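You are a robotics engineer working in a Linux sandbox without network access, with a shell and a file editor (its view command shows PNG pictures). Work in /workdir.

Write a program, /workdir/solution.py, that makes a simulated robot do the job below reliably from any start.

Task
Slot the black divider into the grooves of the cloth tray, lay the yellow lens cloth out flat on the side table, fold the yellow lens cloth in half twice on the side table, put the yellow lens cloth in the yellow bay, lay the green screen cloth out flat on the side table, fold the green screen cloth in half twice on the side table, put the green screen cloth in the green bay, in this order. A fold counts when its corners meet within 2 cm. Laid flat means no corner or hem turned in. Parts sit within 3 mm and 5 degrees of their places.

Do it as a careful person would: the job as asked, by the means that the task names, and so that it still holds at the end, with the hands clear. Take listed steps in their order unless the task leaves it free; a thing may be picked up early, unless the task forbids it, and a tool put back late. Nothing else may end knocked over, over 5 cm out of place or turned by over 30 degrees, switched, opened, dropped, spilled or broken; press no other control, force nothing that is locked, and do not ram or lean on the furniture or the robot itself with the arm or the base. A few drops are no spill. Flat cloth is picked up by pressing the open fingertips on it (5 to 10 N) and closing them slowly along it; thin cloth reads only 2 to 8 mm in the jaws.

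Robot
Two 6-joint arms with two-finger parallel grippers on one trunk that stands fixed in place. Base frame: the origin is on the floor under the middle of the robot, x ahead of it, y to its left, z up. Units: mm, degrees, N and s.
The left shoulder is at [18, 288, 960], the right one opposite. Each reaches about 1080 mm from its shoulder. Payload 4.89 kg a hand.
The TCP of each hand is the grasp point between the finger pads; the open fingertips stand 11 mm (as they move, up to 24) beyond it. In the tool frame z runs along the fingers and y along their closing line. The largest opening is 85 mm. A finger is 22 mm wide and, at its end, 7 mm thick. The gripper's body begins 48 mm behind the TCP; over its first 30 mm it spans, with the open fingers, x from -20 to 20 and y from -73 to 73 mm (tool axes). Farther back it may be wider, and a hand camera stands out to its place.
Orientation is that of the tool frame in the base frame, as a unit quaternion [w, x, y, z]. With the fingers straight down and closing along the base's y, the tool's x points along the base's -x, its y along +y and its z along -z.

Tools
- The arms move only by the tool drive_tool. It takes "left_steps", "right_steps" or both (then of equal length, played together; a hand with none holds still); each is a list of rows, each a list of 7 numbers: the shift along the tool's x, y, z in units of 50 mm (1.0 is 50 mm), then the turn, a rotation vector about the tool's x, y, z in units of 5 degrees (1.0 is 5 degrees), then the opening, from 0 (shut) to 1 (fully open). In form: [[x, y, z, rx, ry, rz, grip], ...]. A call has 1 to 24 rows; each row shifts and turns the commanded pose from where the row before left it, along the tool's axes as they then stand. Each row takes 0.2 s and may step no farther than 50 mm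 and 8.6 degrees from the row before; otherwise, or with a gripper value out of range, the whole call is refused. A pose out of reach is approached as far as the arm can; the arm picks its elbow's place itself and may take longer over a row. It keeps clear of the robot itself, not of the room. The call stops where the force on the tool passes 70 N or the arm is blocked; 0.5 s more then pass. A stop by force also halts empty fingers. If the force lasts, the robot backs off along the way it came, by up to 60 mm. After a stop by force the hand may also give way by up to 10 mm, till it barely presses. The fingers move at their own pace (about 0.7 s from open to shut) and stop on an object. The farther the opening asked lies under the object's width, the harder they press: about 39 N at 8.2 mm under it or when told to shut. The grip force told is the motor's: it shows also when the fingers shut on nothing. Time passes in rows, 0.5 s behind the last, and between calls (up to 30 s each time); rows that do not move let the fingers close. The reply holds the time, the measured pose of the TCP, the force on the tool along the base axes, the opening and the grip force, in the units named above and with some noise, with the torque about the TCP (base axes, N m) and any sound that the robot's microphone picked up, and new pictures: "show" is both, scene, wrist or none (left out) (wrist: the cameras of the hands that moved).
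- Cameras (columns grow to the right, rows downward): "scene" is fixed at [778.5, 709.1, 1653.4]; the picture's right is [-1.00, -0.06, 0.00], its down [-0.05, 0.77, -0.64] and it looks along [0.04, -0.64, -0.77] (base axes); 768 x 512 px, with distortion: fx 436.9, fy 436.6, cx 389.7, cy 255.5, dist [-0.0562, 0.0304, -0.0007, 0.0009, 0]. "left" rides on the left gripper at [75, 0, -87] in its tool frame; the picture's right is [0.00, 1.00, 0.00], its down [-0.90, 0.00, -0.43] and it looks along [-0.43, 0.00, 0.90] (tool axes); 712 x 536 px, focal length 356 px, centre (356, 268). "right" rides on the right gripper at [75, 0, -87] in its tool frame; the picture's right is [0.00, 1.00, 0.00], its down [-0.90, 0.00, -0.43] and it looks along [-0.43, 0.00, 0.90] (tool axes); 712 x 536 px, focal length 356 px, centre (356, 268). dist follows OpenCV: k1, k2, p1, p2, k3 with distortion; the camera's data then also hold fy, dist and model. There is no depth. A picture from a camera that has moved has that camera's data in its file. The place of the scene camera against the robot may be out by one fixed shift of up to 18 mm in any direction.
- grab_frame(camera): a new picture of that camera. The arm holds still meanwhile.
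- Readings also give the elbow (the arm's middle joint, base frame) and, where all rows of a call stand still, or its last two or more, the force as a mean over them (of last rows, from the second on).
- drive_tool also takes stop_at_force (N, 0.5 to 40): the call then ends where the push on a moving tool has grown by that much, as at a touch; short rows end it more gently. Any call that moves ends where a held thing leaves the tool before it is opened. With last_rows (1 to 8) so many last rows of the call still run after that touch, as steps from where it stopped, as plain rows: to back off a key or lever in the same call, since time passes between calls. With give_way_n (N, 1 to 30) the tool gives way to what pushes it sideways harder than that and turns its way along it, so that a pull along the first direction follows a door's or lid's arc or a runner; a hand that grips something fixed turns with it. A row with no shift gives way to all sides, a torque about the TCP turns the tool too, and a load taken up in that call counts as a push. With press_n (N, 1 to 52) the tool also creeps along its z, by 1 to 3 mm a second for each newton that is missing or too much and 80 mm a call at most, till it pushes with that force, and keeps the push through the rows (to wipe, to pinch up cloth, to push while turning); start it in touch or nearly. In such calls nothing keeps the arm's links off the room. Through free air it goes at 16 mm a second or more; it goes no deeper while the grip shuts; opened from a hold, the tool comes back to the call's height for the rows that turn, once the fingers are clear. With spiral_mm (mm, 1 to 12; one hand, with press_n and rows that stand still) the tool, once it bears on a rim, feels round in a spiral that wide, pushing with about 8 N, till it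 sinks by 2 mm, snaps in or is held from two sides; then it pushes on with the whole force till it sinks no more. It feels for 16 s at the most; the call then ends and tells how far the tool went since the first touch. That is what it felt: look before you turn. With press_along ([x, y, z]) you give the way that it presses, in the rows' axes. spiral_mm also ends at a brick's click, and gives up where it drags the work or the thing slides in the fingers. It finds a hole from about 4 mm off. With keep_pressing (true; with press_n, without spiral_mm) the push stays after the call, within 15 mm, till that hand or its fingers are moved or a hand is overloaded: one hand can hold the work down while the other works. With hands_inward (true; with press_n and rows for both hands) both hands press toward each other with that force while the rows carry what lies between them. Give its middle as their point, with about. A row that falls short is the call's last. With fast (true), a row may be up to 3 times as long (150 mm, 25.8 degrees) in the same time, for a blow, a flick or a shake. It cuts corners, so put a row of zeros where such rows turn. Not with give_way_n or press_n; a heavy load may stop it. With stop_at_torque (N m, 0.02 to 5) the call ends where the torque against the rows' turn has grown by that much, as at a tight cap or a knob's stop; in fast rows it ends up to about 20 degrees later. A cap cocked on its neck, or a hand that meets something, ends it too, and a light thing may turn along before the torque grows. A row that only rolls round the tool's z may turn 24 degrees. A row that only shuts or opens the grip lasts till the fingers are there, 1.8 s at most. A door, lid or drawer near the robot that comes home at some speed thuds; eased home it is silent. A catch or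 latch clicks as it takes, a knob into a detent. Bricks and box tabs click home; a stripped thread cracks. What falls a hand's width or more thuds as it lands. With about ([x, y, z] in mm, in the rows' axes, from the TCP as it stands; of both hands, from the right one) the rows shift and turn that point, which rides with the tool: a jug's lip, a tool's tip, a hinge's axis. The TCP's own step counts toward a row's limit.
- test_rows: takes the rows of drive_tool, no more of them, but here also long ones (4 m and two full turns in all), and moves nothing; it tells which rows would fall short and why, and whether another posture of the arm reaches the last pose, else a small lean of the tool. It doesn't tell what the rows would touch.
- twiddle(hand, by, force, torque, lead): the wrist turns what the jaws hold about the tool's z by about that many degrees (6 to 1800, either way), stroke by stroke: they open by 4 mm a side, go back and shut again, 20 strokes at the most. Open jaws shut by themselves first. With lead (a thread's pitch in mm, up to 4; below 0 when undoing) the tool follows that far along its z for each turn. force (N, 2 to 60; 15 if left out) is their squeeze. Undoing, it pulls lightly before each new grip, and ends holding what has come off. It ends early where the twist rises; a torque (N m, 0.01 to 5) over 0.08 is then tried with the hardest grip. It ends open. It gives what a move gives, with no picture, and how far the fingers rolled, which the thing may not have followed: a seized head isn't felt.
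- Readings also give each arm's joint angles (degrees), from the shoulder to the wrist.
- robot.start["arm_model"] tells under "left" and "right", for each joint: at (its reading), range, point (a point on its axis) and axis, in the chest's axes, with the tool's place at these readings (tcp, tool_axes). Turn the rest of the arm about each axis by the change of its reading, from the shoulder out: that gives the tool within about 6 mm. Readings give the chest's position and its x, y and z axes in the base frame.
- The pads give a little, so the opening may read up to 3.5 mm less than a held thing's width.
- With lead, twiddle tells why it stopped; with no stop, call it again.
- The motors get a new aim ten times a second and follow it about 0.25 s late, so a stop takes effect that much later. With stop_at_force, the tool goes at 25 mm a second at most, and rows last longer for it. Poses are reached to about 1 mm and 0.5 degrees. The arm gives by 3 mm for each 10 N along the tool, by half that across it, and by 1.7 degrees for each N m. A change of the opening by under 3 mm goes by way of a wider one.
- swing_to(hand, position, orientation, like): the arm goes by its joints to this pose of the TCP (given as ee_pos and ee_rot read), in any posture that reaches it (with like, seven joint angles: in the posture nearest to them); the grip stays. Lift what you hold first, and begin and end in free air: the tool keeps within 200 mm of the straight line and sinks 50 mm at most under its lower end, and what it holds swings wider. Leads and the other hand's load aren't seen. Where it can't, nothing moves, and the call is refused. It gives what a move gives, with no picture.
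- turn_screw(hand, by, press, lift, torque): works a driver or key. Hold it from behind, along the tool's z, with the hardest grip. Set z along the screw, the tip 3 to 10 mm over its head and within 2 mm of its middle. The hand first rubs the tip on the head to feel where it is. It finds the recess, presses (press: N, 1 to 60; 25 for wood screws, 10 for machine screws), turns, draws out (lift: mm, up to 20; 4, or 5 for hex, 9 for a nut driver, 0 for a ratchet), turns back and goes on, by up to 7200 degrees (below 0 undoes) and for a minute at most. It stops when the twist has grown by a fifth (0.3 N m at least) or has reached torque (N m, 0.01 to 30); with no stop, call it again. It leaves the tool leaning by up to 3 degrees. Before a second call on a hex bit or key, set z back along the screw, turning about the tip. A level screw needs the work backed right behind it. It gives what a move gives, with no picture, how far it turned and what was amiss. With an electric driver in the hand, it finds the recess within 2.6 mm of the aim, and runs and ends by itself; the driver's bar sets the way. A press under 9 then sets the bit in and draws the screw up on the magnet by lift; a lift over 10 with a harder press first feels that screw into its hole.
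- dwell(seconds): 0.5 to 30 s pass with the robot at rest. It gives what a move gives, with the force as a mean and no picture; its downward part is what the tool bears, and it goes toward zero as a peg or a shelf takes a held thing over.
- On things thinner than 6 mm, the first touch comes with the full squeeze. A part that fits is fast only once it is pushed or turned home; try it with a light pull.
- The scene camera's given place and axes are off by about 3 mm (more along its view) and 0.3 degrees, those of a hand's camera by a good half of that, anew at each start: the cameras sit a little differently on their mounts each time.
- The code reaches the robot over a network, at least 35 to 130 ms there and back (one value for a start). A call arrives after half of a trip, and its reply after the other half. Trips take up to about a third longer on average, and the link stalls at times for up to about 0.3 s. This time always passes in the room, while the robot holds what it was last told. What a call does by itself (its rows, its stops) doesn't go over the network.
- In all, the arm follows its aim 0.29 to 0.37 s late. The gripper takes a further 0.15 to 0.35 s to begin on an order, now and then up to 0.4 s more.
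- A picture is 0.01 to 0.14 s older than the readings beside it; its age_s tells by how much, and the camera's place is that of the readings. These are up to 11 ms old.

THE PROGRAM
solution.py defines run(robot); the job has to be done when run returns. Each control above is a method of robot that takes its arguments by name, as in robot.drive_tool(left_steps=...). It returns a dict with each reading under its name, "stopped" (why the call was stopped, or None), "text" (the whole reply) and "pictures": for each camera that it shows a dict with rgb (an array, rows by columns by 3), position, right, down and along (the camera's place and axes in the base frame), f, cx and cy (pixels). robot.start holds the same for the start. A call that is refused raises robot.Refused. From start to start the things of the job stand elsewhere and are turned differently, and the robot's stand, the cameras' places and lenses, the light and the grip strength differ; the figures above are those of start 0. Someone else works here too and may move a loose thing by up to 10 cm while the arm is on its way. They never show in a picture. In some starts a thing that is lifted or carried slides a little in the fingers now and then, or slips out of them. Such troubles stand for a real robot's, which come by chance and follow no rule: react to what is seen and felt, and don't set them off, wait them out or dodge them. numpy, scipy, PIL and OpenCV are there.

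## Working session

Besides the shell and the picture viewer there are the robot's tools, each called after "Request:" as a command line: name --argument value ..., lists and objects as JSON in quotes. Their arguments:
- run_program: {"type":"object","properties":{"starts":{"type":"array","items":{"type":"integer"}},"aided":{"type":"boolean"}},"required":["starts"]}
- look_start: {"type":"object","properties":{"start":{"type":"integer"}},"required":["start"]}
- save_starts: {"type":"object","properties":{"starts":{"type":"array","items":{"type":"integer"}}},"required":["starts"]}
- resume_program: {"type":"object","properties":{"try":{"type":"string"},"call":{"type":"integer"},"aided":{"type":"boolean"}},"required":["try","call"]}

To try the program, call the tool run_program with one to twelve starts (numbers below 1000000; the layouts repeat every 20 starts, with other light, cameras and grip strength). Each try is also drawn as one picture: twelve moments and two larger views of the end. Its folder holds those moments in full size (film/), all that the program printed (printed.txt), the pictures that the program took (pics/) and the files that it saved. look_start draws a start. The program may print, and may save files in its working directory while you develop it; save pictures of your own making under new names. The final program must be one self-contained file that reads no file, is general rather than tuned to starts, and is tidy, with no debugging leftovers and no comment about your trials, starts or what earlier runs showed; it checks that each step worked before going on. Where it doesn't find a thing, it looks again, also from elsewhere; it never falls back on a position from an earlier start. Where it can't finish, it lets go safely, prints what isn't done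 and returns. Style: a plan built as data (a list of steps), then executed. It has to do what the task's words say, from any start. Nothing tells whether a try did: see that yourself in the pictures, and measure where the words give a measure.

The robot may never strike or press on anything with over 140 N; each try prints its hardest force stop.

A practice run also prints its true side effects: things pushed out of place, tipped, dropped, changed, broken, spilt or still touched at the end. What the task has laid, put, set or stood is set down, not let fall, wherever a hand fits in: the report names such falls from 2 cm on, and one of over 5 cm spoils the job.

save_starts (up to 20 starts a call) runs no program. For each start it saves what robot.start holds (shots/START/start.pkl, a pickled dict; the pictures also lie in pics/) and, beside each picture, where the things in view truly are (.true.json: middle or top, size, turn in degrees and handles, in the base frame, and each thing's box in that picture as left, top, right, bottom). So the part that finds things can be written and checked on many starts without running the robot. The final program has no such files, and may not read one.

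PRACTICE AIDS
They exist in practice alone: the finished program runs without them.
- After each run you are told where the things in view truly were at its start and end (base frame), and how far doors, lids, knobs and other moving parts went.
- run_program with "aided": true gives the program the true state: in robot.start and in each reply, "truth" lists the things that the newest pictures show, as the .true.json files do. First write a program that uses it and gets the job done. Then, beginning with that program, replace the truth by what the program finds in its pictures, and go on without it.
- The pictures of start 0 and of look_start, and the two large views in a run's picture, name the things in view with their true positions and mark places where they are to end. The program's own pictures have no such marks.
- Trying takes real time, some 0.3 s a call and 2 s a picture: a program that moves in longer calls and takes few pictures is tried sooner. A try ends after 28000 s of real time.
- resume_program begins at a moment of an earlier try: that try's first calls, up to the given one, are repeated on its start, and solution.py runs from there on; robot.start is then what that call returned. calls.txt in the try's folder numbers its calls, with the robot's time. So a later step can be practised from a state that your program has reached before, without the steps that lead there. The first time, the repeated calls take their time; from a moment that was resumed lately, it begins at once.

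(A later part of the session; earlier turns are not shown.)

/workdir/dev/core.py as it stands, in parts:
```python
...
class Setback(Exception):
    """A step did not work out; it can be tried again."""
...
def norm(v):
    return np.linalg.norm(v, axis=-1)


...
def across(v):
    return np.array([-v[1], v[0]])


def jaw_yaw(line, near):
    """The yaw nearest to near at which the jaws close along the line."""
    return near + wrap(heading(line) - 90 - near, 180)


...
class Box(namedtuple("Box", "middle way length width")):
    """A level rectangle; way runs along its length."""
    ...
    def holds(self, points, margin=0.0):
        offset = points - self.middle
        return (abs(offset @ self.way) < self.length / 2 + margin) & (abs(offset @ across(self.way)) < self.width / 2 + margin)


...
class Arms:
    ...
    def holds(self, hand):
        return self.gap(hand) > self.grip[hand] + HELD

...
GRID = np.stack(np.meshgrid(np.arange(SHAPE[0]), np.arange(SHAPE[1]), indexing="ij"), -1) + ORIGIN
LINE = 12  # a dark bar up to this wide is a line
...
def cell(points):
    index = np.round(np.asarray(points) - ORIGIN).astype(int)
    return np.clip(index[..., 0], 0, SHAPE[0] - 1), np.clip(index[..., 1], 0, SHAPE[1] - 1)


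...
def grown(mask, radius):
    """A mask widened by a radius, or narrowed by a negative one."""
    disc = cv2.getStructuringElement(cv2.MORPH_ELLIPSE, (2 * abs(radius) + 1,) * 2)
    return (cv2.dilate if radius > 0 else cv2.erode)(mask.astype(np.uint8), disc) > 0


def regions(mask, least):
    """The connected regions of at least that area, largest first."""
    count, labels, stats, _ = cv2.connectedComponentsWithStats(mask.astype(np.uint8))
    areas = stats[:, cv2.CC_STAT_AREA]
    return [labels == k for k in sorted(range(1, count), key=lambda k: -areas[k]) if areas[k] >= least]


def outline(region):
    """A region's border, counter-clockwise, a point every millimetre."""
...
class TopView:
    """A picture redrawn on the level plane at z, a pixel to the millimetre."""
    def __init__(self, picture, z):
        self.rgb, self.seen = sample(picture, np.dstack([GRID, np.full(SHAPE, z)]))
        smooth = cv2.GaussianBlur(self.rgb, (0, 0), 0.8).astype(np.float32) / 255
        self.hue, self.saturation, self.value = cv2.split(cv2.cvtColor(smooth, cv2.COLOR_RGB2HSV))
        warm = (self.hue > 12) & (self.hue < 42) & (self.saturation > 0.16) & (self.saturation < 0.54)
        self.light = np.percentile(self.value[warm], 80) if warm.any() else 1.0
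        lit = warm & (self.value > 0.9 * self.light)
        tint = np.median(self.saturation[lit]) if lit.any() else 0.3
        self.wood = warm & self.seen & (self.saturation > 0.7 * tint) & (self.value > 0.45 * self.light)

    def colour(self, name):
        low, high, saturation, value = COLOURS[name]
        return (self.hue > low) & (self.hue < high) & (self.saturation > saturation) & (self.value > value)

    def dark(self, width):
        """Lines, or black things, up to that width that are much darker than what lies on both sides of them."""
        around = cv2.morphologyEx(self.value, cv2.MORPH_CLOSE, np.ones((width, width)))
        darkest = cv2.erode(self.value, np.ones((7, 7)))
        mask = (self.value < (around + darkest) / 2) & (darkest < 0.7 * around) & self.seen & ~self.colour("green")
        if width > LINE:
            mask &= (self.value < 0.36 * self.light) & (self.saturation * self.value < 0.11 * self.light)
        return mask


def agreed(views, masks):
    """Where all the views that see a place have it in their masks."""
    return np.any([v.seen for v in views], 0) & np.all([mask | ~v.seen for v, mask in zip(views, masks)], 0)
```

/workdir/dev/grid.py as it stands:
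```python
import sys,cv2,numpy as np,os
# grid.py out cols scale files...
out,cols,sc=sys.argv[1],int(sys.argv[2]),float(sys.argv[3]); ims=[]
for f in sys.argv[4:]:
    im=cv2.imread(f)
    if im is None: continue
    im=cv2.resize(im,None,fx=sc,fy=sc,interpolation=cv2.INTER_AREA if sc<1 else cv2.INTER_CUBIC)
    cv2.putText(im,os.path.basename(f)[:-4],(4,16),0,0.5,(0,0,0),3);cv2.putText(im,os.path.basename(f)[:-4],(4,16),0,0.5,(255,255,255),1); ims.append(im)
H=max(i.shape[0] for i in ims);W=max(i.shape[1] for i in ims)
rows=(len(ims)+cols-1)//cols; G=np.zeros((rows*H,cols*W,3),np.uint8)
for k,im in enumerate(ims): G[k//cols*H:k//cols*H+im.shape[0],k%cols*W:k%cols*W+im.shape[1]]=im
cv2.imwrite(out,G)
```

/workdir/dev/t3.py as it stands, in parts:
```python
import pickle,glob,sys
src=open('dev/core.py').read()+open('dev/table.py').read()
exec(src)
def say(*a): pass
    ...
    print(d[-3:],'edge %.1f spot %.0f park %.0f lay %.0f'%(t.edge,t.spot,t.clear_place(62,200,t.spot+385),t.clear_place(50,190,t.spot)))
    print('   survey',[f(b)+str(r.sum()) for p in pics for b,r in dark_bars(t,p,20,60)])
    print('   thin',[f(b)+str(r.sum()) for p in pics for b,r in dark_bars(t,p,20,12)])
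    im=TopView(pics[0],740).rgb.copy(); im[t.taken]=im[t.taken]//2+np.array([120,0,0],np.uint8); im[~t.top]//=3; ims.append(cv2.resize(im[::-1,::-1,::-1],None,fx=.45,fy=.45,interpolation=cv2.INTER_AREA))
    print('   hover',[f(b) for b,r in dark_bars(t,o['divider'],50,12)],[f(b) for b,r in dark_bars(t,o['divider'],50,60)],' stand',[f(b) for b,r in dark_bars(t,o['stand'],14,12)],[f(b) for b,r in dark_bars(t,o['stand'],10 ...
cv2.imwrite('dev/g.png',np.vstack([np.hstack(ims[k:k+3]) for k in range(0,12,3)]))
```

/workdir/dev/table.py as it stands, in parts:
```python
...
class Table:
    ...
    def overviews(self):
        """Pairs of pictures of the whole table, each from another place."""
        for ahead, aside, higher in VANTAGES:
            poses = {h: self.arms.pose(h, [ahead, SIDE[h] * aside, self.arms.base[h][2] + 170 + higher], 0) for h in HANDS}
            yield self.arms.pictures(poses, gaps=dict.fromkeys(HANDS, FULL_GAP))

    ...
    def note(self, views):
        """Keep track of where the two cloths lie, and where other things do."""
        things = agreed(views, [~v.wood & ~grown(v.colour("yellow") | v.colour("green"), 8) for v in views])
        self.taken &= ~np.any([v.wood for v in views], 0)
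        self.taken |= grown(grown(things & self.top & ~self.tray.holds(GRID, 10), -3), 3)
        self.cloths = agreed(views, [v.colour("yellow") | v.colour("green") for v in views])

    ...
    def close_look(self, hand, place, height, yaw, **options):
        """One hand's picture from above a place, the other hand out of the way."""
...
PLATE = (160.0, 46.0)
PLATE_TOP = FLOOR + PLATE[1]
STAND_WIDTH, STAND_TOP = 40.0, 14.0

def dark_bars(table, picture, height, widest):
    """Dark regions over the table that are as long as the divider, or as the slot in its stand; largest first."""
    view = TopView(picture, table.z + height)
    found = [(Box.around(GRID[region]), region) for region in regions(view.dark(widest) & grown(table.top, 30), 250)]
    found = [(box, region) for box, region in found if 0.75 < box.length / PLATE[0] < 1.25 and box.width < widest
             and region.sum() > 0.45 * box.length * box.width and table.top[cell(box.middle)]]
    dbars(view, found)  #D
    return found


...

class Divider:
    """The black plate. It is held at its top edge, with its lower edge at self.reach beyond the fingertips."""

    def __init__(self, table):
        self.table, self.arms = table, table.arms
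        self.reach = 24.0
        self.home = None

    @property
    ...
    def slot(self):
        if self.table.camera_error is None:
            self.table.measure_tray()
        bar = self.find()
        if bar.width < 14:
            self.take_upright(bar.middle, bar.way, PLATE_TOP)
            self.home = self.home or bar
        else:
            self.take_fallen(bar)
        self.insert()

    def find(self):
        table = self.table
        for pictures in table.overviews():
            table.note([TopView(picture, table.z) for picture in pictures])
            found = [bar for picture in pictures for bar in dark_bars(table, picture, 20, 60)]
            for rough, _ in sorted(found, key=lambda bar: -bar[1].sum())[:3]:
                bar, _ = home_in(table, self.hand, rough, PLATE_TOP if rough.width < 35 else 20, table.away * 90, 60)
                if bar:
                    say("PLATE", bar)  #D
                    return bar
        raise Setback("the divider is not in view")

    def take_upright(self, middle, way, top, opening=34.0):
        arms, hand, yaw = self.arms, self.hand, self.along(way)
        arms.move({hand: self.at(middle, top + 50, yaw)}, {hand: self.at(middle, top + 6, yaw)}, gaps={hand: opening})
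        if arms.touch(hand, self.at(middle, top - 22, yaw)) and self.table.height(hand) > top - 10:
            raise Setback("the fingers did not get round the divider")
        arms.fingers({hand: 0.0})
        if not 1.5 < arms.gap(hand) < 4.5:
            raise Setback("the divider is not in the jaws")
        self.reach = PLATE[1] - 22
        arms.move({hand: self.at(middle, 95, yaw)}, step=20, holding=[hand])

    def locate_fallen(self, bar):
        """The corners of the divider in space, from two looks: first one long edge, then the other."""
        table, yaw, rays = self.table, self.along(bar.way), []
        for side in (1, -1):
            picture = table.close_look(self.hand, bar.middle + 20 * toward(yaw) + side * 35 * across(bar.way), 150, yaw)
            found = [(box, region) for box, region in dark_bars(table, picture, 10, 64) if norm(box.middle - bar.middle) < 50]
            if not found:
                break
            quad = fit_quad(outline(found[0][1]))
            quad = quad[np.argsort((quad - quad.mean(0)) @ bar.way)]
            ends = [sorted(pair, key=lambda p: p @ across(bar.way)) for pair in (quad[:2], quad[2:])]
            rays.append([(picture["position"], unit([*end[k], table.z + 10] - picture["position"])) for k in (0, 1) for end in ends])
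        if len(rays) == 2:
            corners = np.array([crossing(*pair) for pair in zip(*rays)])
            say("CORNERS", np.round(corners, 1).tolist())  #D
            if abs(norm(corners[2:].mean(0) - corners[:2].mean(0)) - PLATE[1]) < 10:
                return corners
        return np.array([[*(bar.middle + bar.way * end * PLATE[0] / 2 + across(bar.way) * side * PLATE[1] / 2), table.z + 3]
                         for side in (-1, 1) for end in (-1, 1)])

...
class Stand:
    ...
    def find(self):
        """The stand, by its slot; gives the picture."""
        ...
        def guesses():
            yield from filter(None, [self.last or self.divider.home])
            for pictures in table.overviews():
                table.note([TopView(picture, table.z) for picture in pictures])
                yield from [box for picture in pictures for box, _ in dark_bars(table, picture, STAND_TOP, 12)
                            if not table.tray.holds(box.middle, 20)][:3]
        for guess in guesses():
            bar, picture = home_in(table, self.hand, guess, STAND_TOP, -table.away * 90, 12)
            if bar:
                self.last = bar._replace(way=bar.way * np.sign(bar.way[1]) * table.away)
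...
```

View /workdir/dev/g.png

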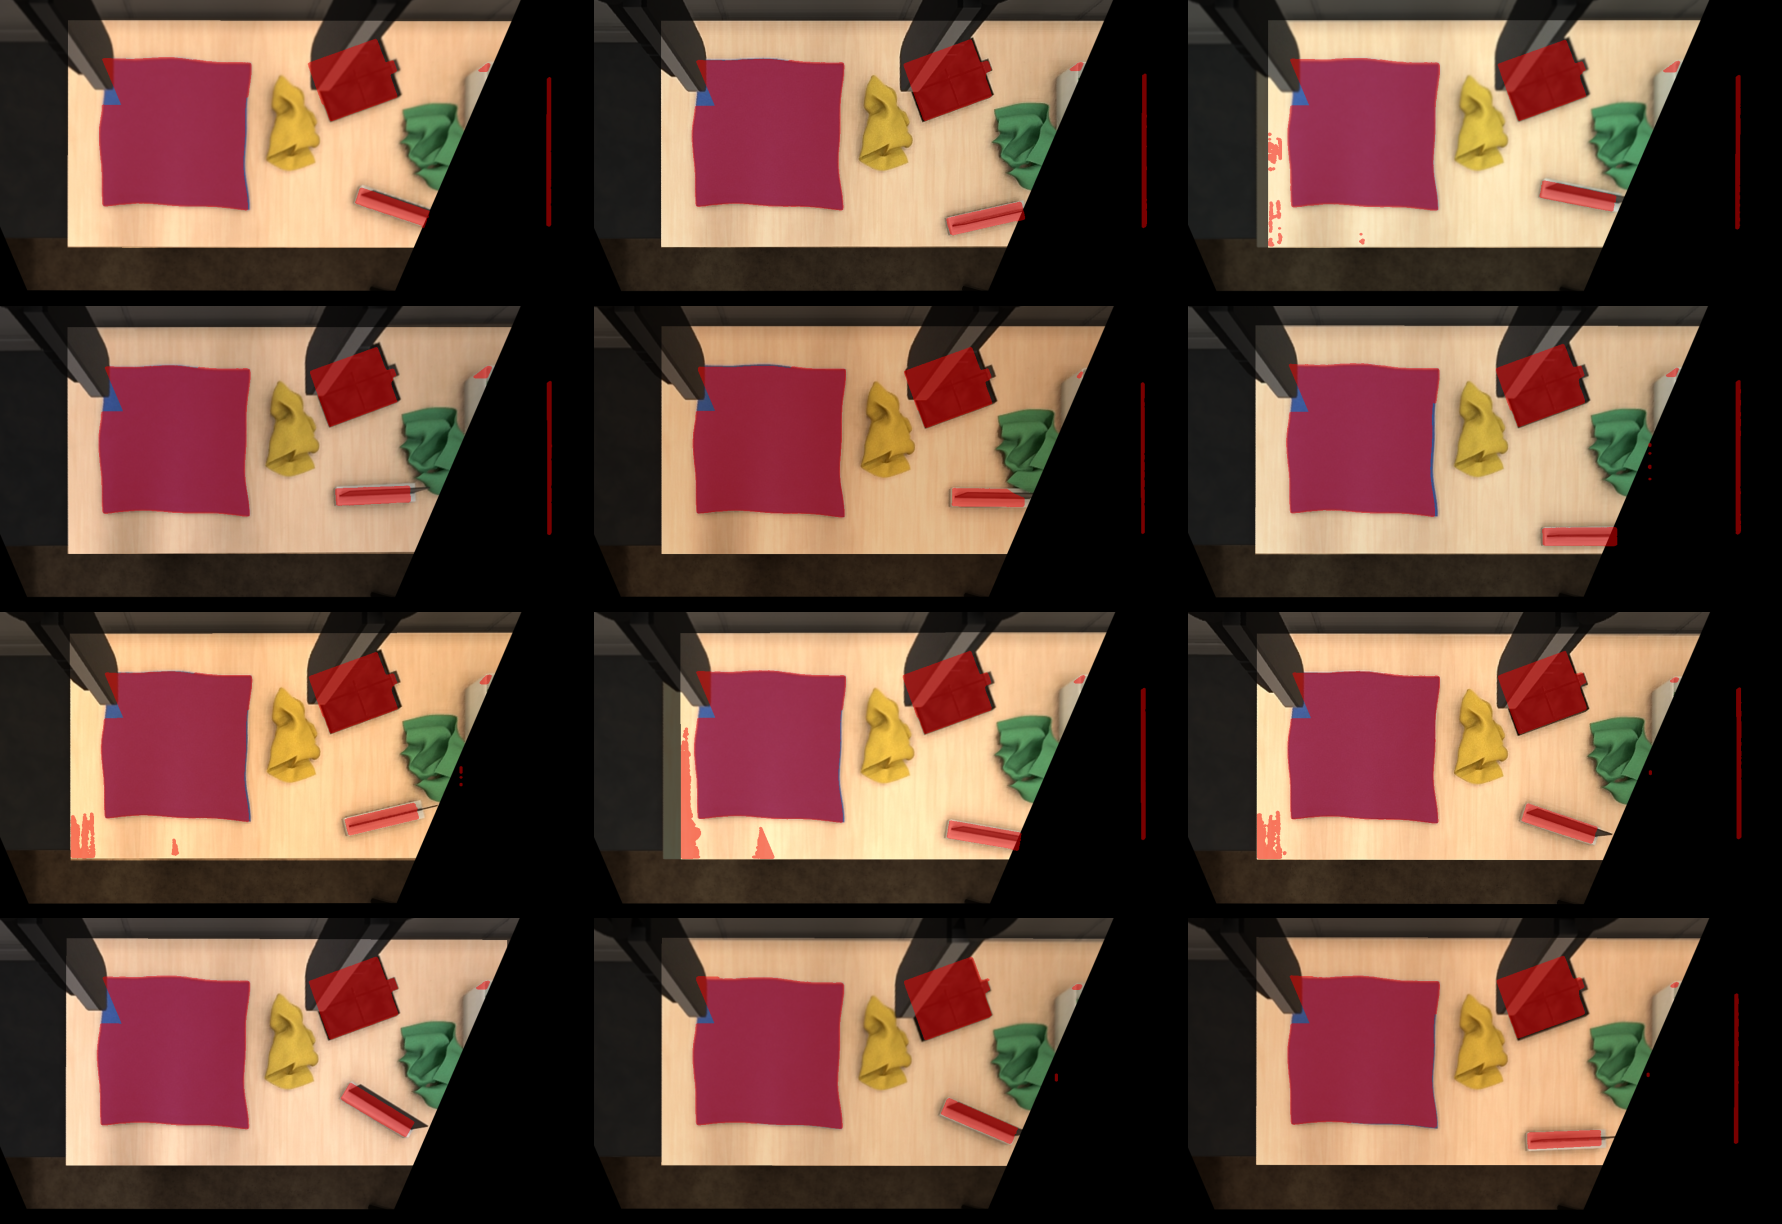

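```bash
cd /workdir; python - <<'EOF'
s=open('dev/core.py').read()
old=s[s.index("    def dark(self, width):"):s.index("def agreed(")]
new='''    def dark(self, width):
        """How much darker than both their sides lines, or black things, up to that width are; zero elsewhere."""
        around = cv2.morphologyEx(self.value, cv2.MORPH_CLOSE, np.ones((width, width))) + 1e-3
        darkest = cv2.erode(self.value, np.ones((7, 7)))
        mask = (self.value < (around + darkest) / 2) & (darkest < 0.7 * around) & ~self.colour("green")
        if width > LINE:
            mask &= (self.value < 0.36 * self.light) & (self.saturation * self.value < 0.11 * self.light)
        return mask * (1 - self.value / around)


'''
s=s.replace(old,new)
s=s.replace('''        self.wood = warm & self.seen & (self.saturation > 0.7 * tint) & (self.value > 0.45 * self.light)
''','''        glare = (self.value > 0.97) & (self.hue > 12) & (self.hue < 66) & (self.saturation < 0.5)
        self.wood = self.seen & (glare | warm & (self.saturation > 0.7 * tint) & (self.value > 0.45 * self.light))
''')
open('dev/core.py','w').write(s)

s=open('dev/table.py').read()
old=s[s.index("def dark_bars("):s.index("class Divider:")]
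new='''Bar = namedtuple("Bar", "strength box region")


def dark_bars(table, picture, height, widest):
    """Dark regions over the table that are as long as the divider, or as the slot in its stand; plainest first."""
    view = TopView(picture, table.z + height)
    dark, whole = view.dark(widest), grown(view.seen & grown(table.top, 40), -3)
    bars = [Bar(dark[r].sum() * dark[r].mean(), Box.around(GRID[r]), r) for r in regions((dark > 0) & view.seen, 250) if whole[r].all()]
    return sorted((bar for bar in bars if 0.75 < bar.box.length / PLATE[0] < 1.25 and bar.box.width < widest
                   and bar.region.sum() > 0.45 * bar.box.length * bar.box.width and table.top[cell(bar.box.middle)]),
                  key=lambda bar: -bar.strength)


def home_in(table, hand, box, near, detect):
    """Look down along a dark bar, from above its middle, till it stays put; gives its outline and the picture."""
    for _ in range(4):
        picture = table.close_look(hand, box.middle, 150, jaw_yaw(across(box.way), near))
        found = [bar for bar in detect(picture) if norm(bar.box.middle - box.middle) < 130]
        say("  bars", [(round(bar.strength), np.round(bar.box.middle, 1).tolist(), round(bar.box.length), round(bar.box.width)) for bar in found])  #D
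        if not found:
            break
        before, box = box, max(found, key=lambda bar: bar.strength).box
        if norm(box.middle - before.middle) < (6 if box.width < LINE else 15) and abs(box.way @ before.way) > 0.995:
            return box, picture
    return None, None


'''
s=s.replace(old,new)
old=s[s.index("    def find(self):\n        table = self.table\n        for pictures"):s.index("    def take_upright(")]
new='''    def find(self):
        table = self.table

        def from_above(picture):
            faces = [bar for bar in dark_bars(table, picture, 10, 62) if bar.box.width > LINE + 3]
            return faces or dark_bars(table, picture, PLATE_TOP, LINE)
        for pictures in table.overviews():
            table.note([TopView(picture, table.z) for picture in pictures])
            found = [bar for picture in pictures for widest in (LINE, 62) for bar in dark_bars(table, picture, 20, widest)]
            for rough in sorted(found, key=lambda bar: -bar.strength)[:3]:
                box, _ = home_in(table, self.hand, rough.box, table.away * 90, from_above)
                if box:
                    say("PLATE", box)  #D
                    return box
        raise Setback("the divider is not in view")

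'''
s=s.replace(old,new)
s=s.replace("if bar.width < 14:\n            self.take_upright","if bar.width < LINE:\n            self.take_upright")
s=s.replace('''            found = [(box, region) for box, region in dark_bars(table, picture, 10, 64) if norm(box.middle - bar.middle) < 50]
''','''            found = [face for face in dark_bars(table, picture, 10, 62) if norm(face.box.middle - bar.middle) < 50]
''').replace("outline(found[0][1])","outline(found[0].region)")
s=s.replace('''                yield from [box for picture in pictures for box, _ in dark_bars(table, picture, STAND_TOP, 12)
                            if not table.tray.holds(box.middle, 20)][:3]
        for guess in guesses():
            bar, picture = home_in(table, self.hand, guess, STAND_TOP, -table.away * 90, 12)
''','''                yield from [bar.box for picture in pictures for bar in slots(picture)[:2]]

        def slots(picture):
            return [bar for bar in dark_bars(table, picture, STAND_TOP, LINE) if not table.tray.holds(bar.box.middle, 20)]
        for guess in guesses():
            bar, picture = home_in(table, self.hand, guess, -table.away * 90, slots)
''')
open('dev/table.py','w').write(s)
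s=open('dev/t3.py').read()
s=s.replace("f(b)+str(r.sum())","f(b)+'%.0f'%k").replace("[f(b) for","[f(b)+'%.0f'%k for").replace("for b,r in","for k,b,r in")
open('dev/t3.py','w').write(s)
EOF
python dev/t3.py
```

```text
512 edge 608.5 spot -51 park 334 lay -51
   survey ['(0.8 1.6 a0.0 L167 w11.3)531']
   thin []
   hover ['(1.0 -1.9 a0.1 L161 w8.2)169'] ['(-3.2 -10.1 a0.6 L140 w5.7)208']  stand ['(-0.2 -0.1 a0.1 L162 w5.6)196', '(22.5 -4.8 a0.3 L161 w7.0)82'] []
513 edge 609.5 spot -55 park 330 lay -31
   survey ['(4.0 -18.3 a0.1 L126 w6.1)168']
   thin ['(0.2 -2.9 a-0.2 L168 w9.7)225']
   hover ['(1.5 -1.5 a-0.5 L160 w6.1)143'] []  stand ['(0.8 0.4 a-0.2 L162 w6.0)200'] []
514 edge 608.5 spot -56 park 329 lay -56
   survey ['(0.2 -1.1 a0.3 L166 w12.2)767']
   thin []
   hover ['(1.1 -2.1 a0.2 L158 w6.5)134'] []  stand ['(0.8 -0.6 a0.3 L161 w5.8)147'] []
515 edge 608.5 spot -55 park 330 lay -55
   survey ['(-0.3 -0.1 a0.1 L163 w11.7)726']
   thin []
   hover ['(-0.1 -2.0 a0.0 L157 w5.0)137', '(147.6 0.1 a19.5 L134 w10.5)131'] []  stand ['(1.8 -0.0 a0.0 L161 w5.8)182'] []
516 edge 608.5 spot -57 park 328 lay -57
   survey ['(-0.0 -4.5 a0.5 L164 w12.4)736']
   thin []
   hover ['(0.7 -2.0 a-0.0 L157 w6.4)146'] []  stand ['(1.1 2.0 a0.5 L163 w6.0)196'] []
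517 edge 607.5 spot -50 park 335 lay -33
   survey ['(-1.0 -0.5 a0.5 L160 w4.2)157']
   thin ['(-1.0 -0.0 a0.6 L171 w7.8)162']
   hover ['(-0.5 -0.5 a0.0 L162 w6.0)145'] []  stand ['(1.0 1.0 a0.0 L163 w5.0)206'] []
518 edge 607.5 spot -53 park 332 lay -53
   survey ['(0.8 5.0 a0.4 L157 w4.5)222', '(-0.9 0.4 a0.5 L161 w10.2)614']
   thin ['(-0.7 0.1 a0.4 L170 w11.5)374']
   hover ['(-1.0 -1.5 a0.2 L159 w6.1)173'] ['(2.0 -11.9 a-0.5 L137 w5.8)176']  stand ['(-1.4 -2.0 a0.2 L160 w5.9)170'] []
519 edge 609.5 spot -54 park 331 lay -54
   survey ['(0.8 -1.2 a0.1 L161 w8.3)276']
   thin ['(1.0 0.4 a0.1 L170 w9.7)237']
   hover ['(-0.6 -0.2 a0.1 L159 w7.0)158'] []  stand ['(-0.2 -0.1 a0.1 L161 w5.8)199'] []
524 edge 608.5 spot -57 park 328 lay -57
   survey ['(-2.0 -7.2 a-0.7 L182 w18.5)1433']
   thin ['(1.3 -0.3 a-0.1 L170 w10.2)211']
   hover ['(0.5 -0.3 a-0.2 L159 w6.0)134'] ['(-3.4 -9.9 a0.3 L138 w4.8)160']  stand ['(-1.2 0.9 a-0.4 L161 w5.7)239', '(21.4 -3.5 a-0.3 L161 w6.8)94'] []
525 edge 609.5 spot -54 park 331 lay -54
   survey ['(0.9 -6.9 a0.4 L181 w26.0)2425', '(2.0 1.3 a0.5 L166 w11.5)657']
   thin []
   hover ['(1.2 -1.5 a0.4 L161 w8.4)182'] ['(-4.5 -8.5 a0.4 L141 w5.4)219']  stand ['(3.9 -0.9 a-0.1 L163 w5.9)206', '(26.6 -8.7 a-0.1 L160 w7.4)81'] []
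528 edge 608.5 spot -53 park 332 lay -53
   survey ['(0.7 -1.6 a-0.4 L165 w11.0)536']
   thin []
   hover ['(2.5 -3.1 a-0.5 L161 w9.3)165'] ['(-3.3 -12.1 a-0.2 L138 w5.6)204']  stand ['(3.3 2.2 a-0.2 L159 w5.6)206', '(25.4 -3.4 a-0.1 L158 w7.1)86'] ['(52.1 -67.7 a-6.0 L157 w51.1)2976']
531 edge 610.5 spot -54 park 331 lay 0
   survey ['(-0.0 6.6 a1.1 L156 w5.1)161']
   thin ['(3.7 2.9 a0.4 L169 w9.2)200']
   hover ['(-2.3 2.0 a0.5 L159 w6.0)135'] []  stand ['(-0.8 1.0 a0.0 L161 w5.8)163'] []
```

```bash
cd /workdir; python dev/grid.py dev/g.png 3 0.8 $(ls runs/011_*/d*_bay_*.png); ls runs/011_*/d*_bay_*.png; ls runs/011_start400/pics | tail -5
```

```text
runs/011_start403/d36_bay_403.png
runs/011_start405/d34_bay_405.png
209_right.png
218_left.json
218_left.png
229_left.json
229_left.png
```

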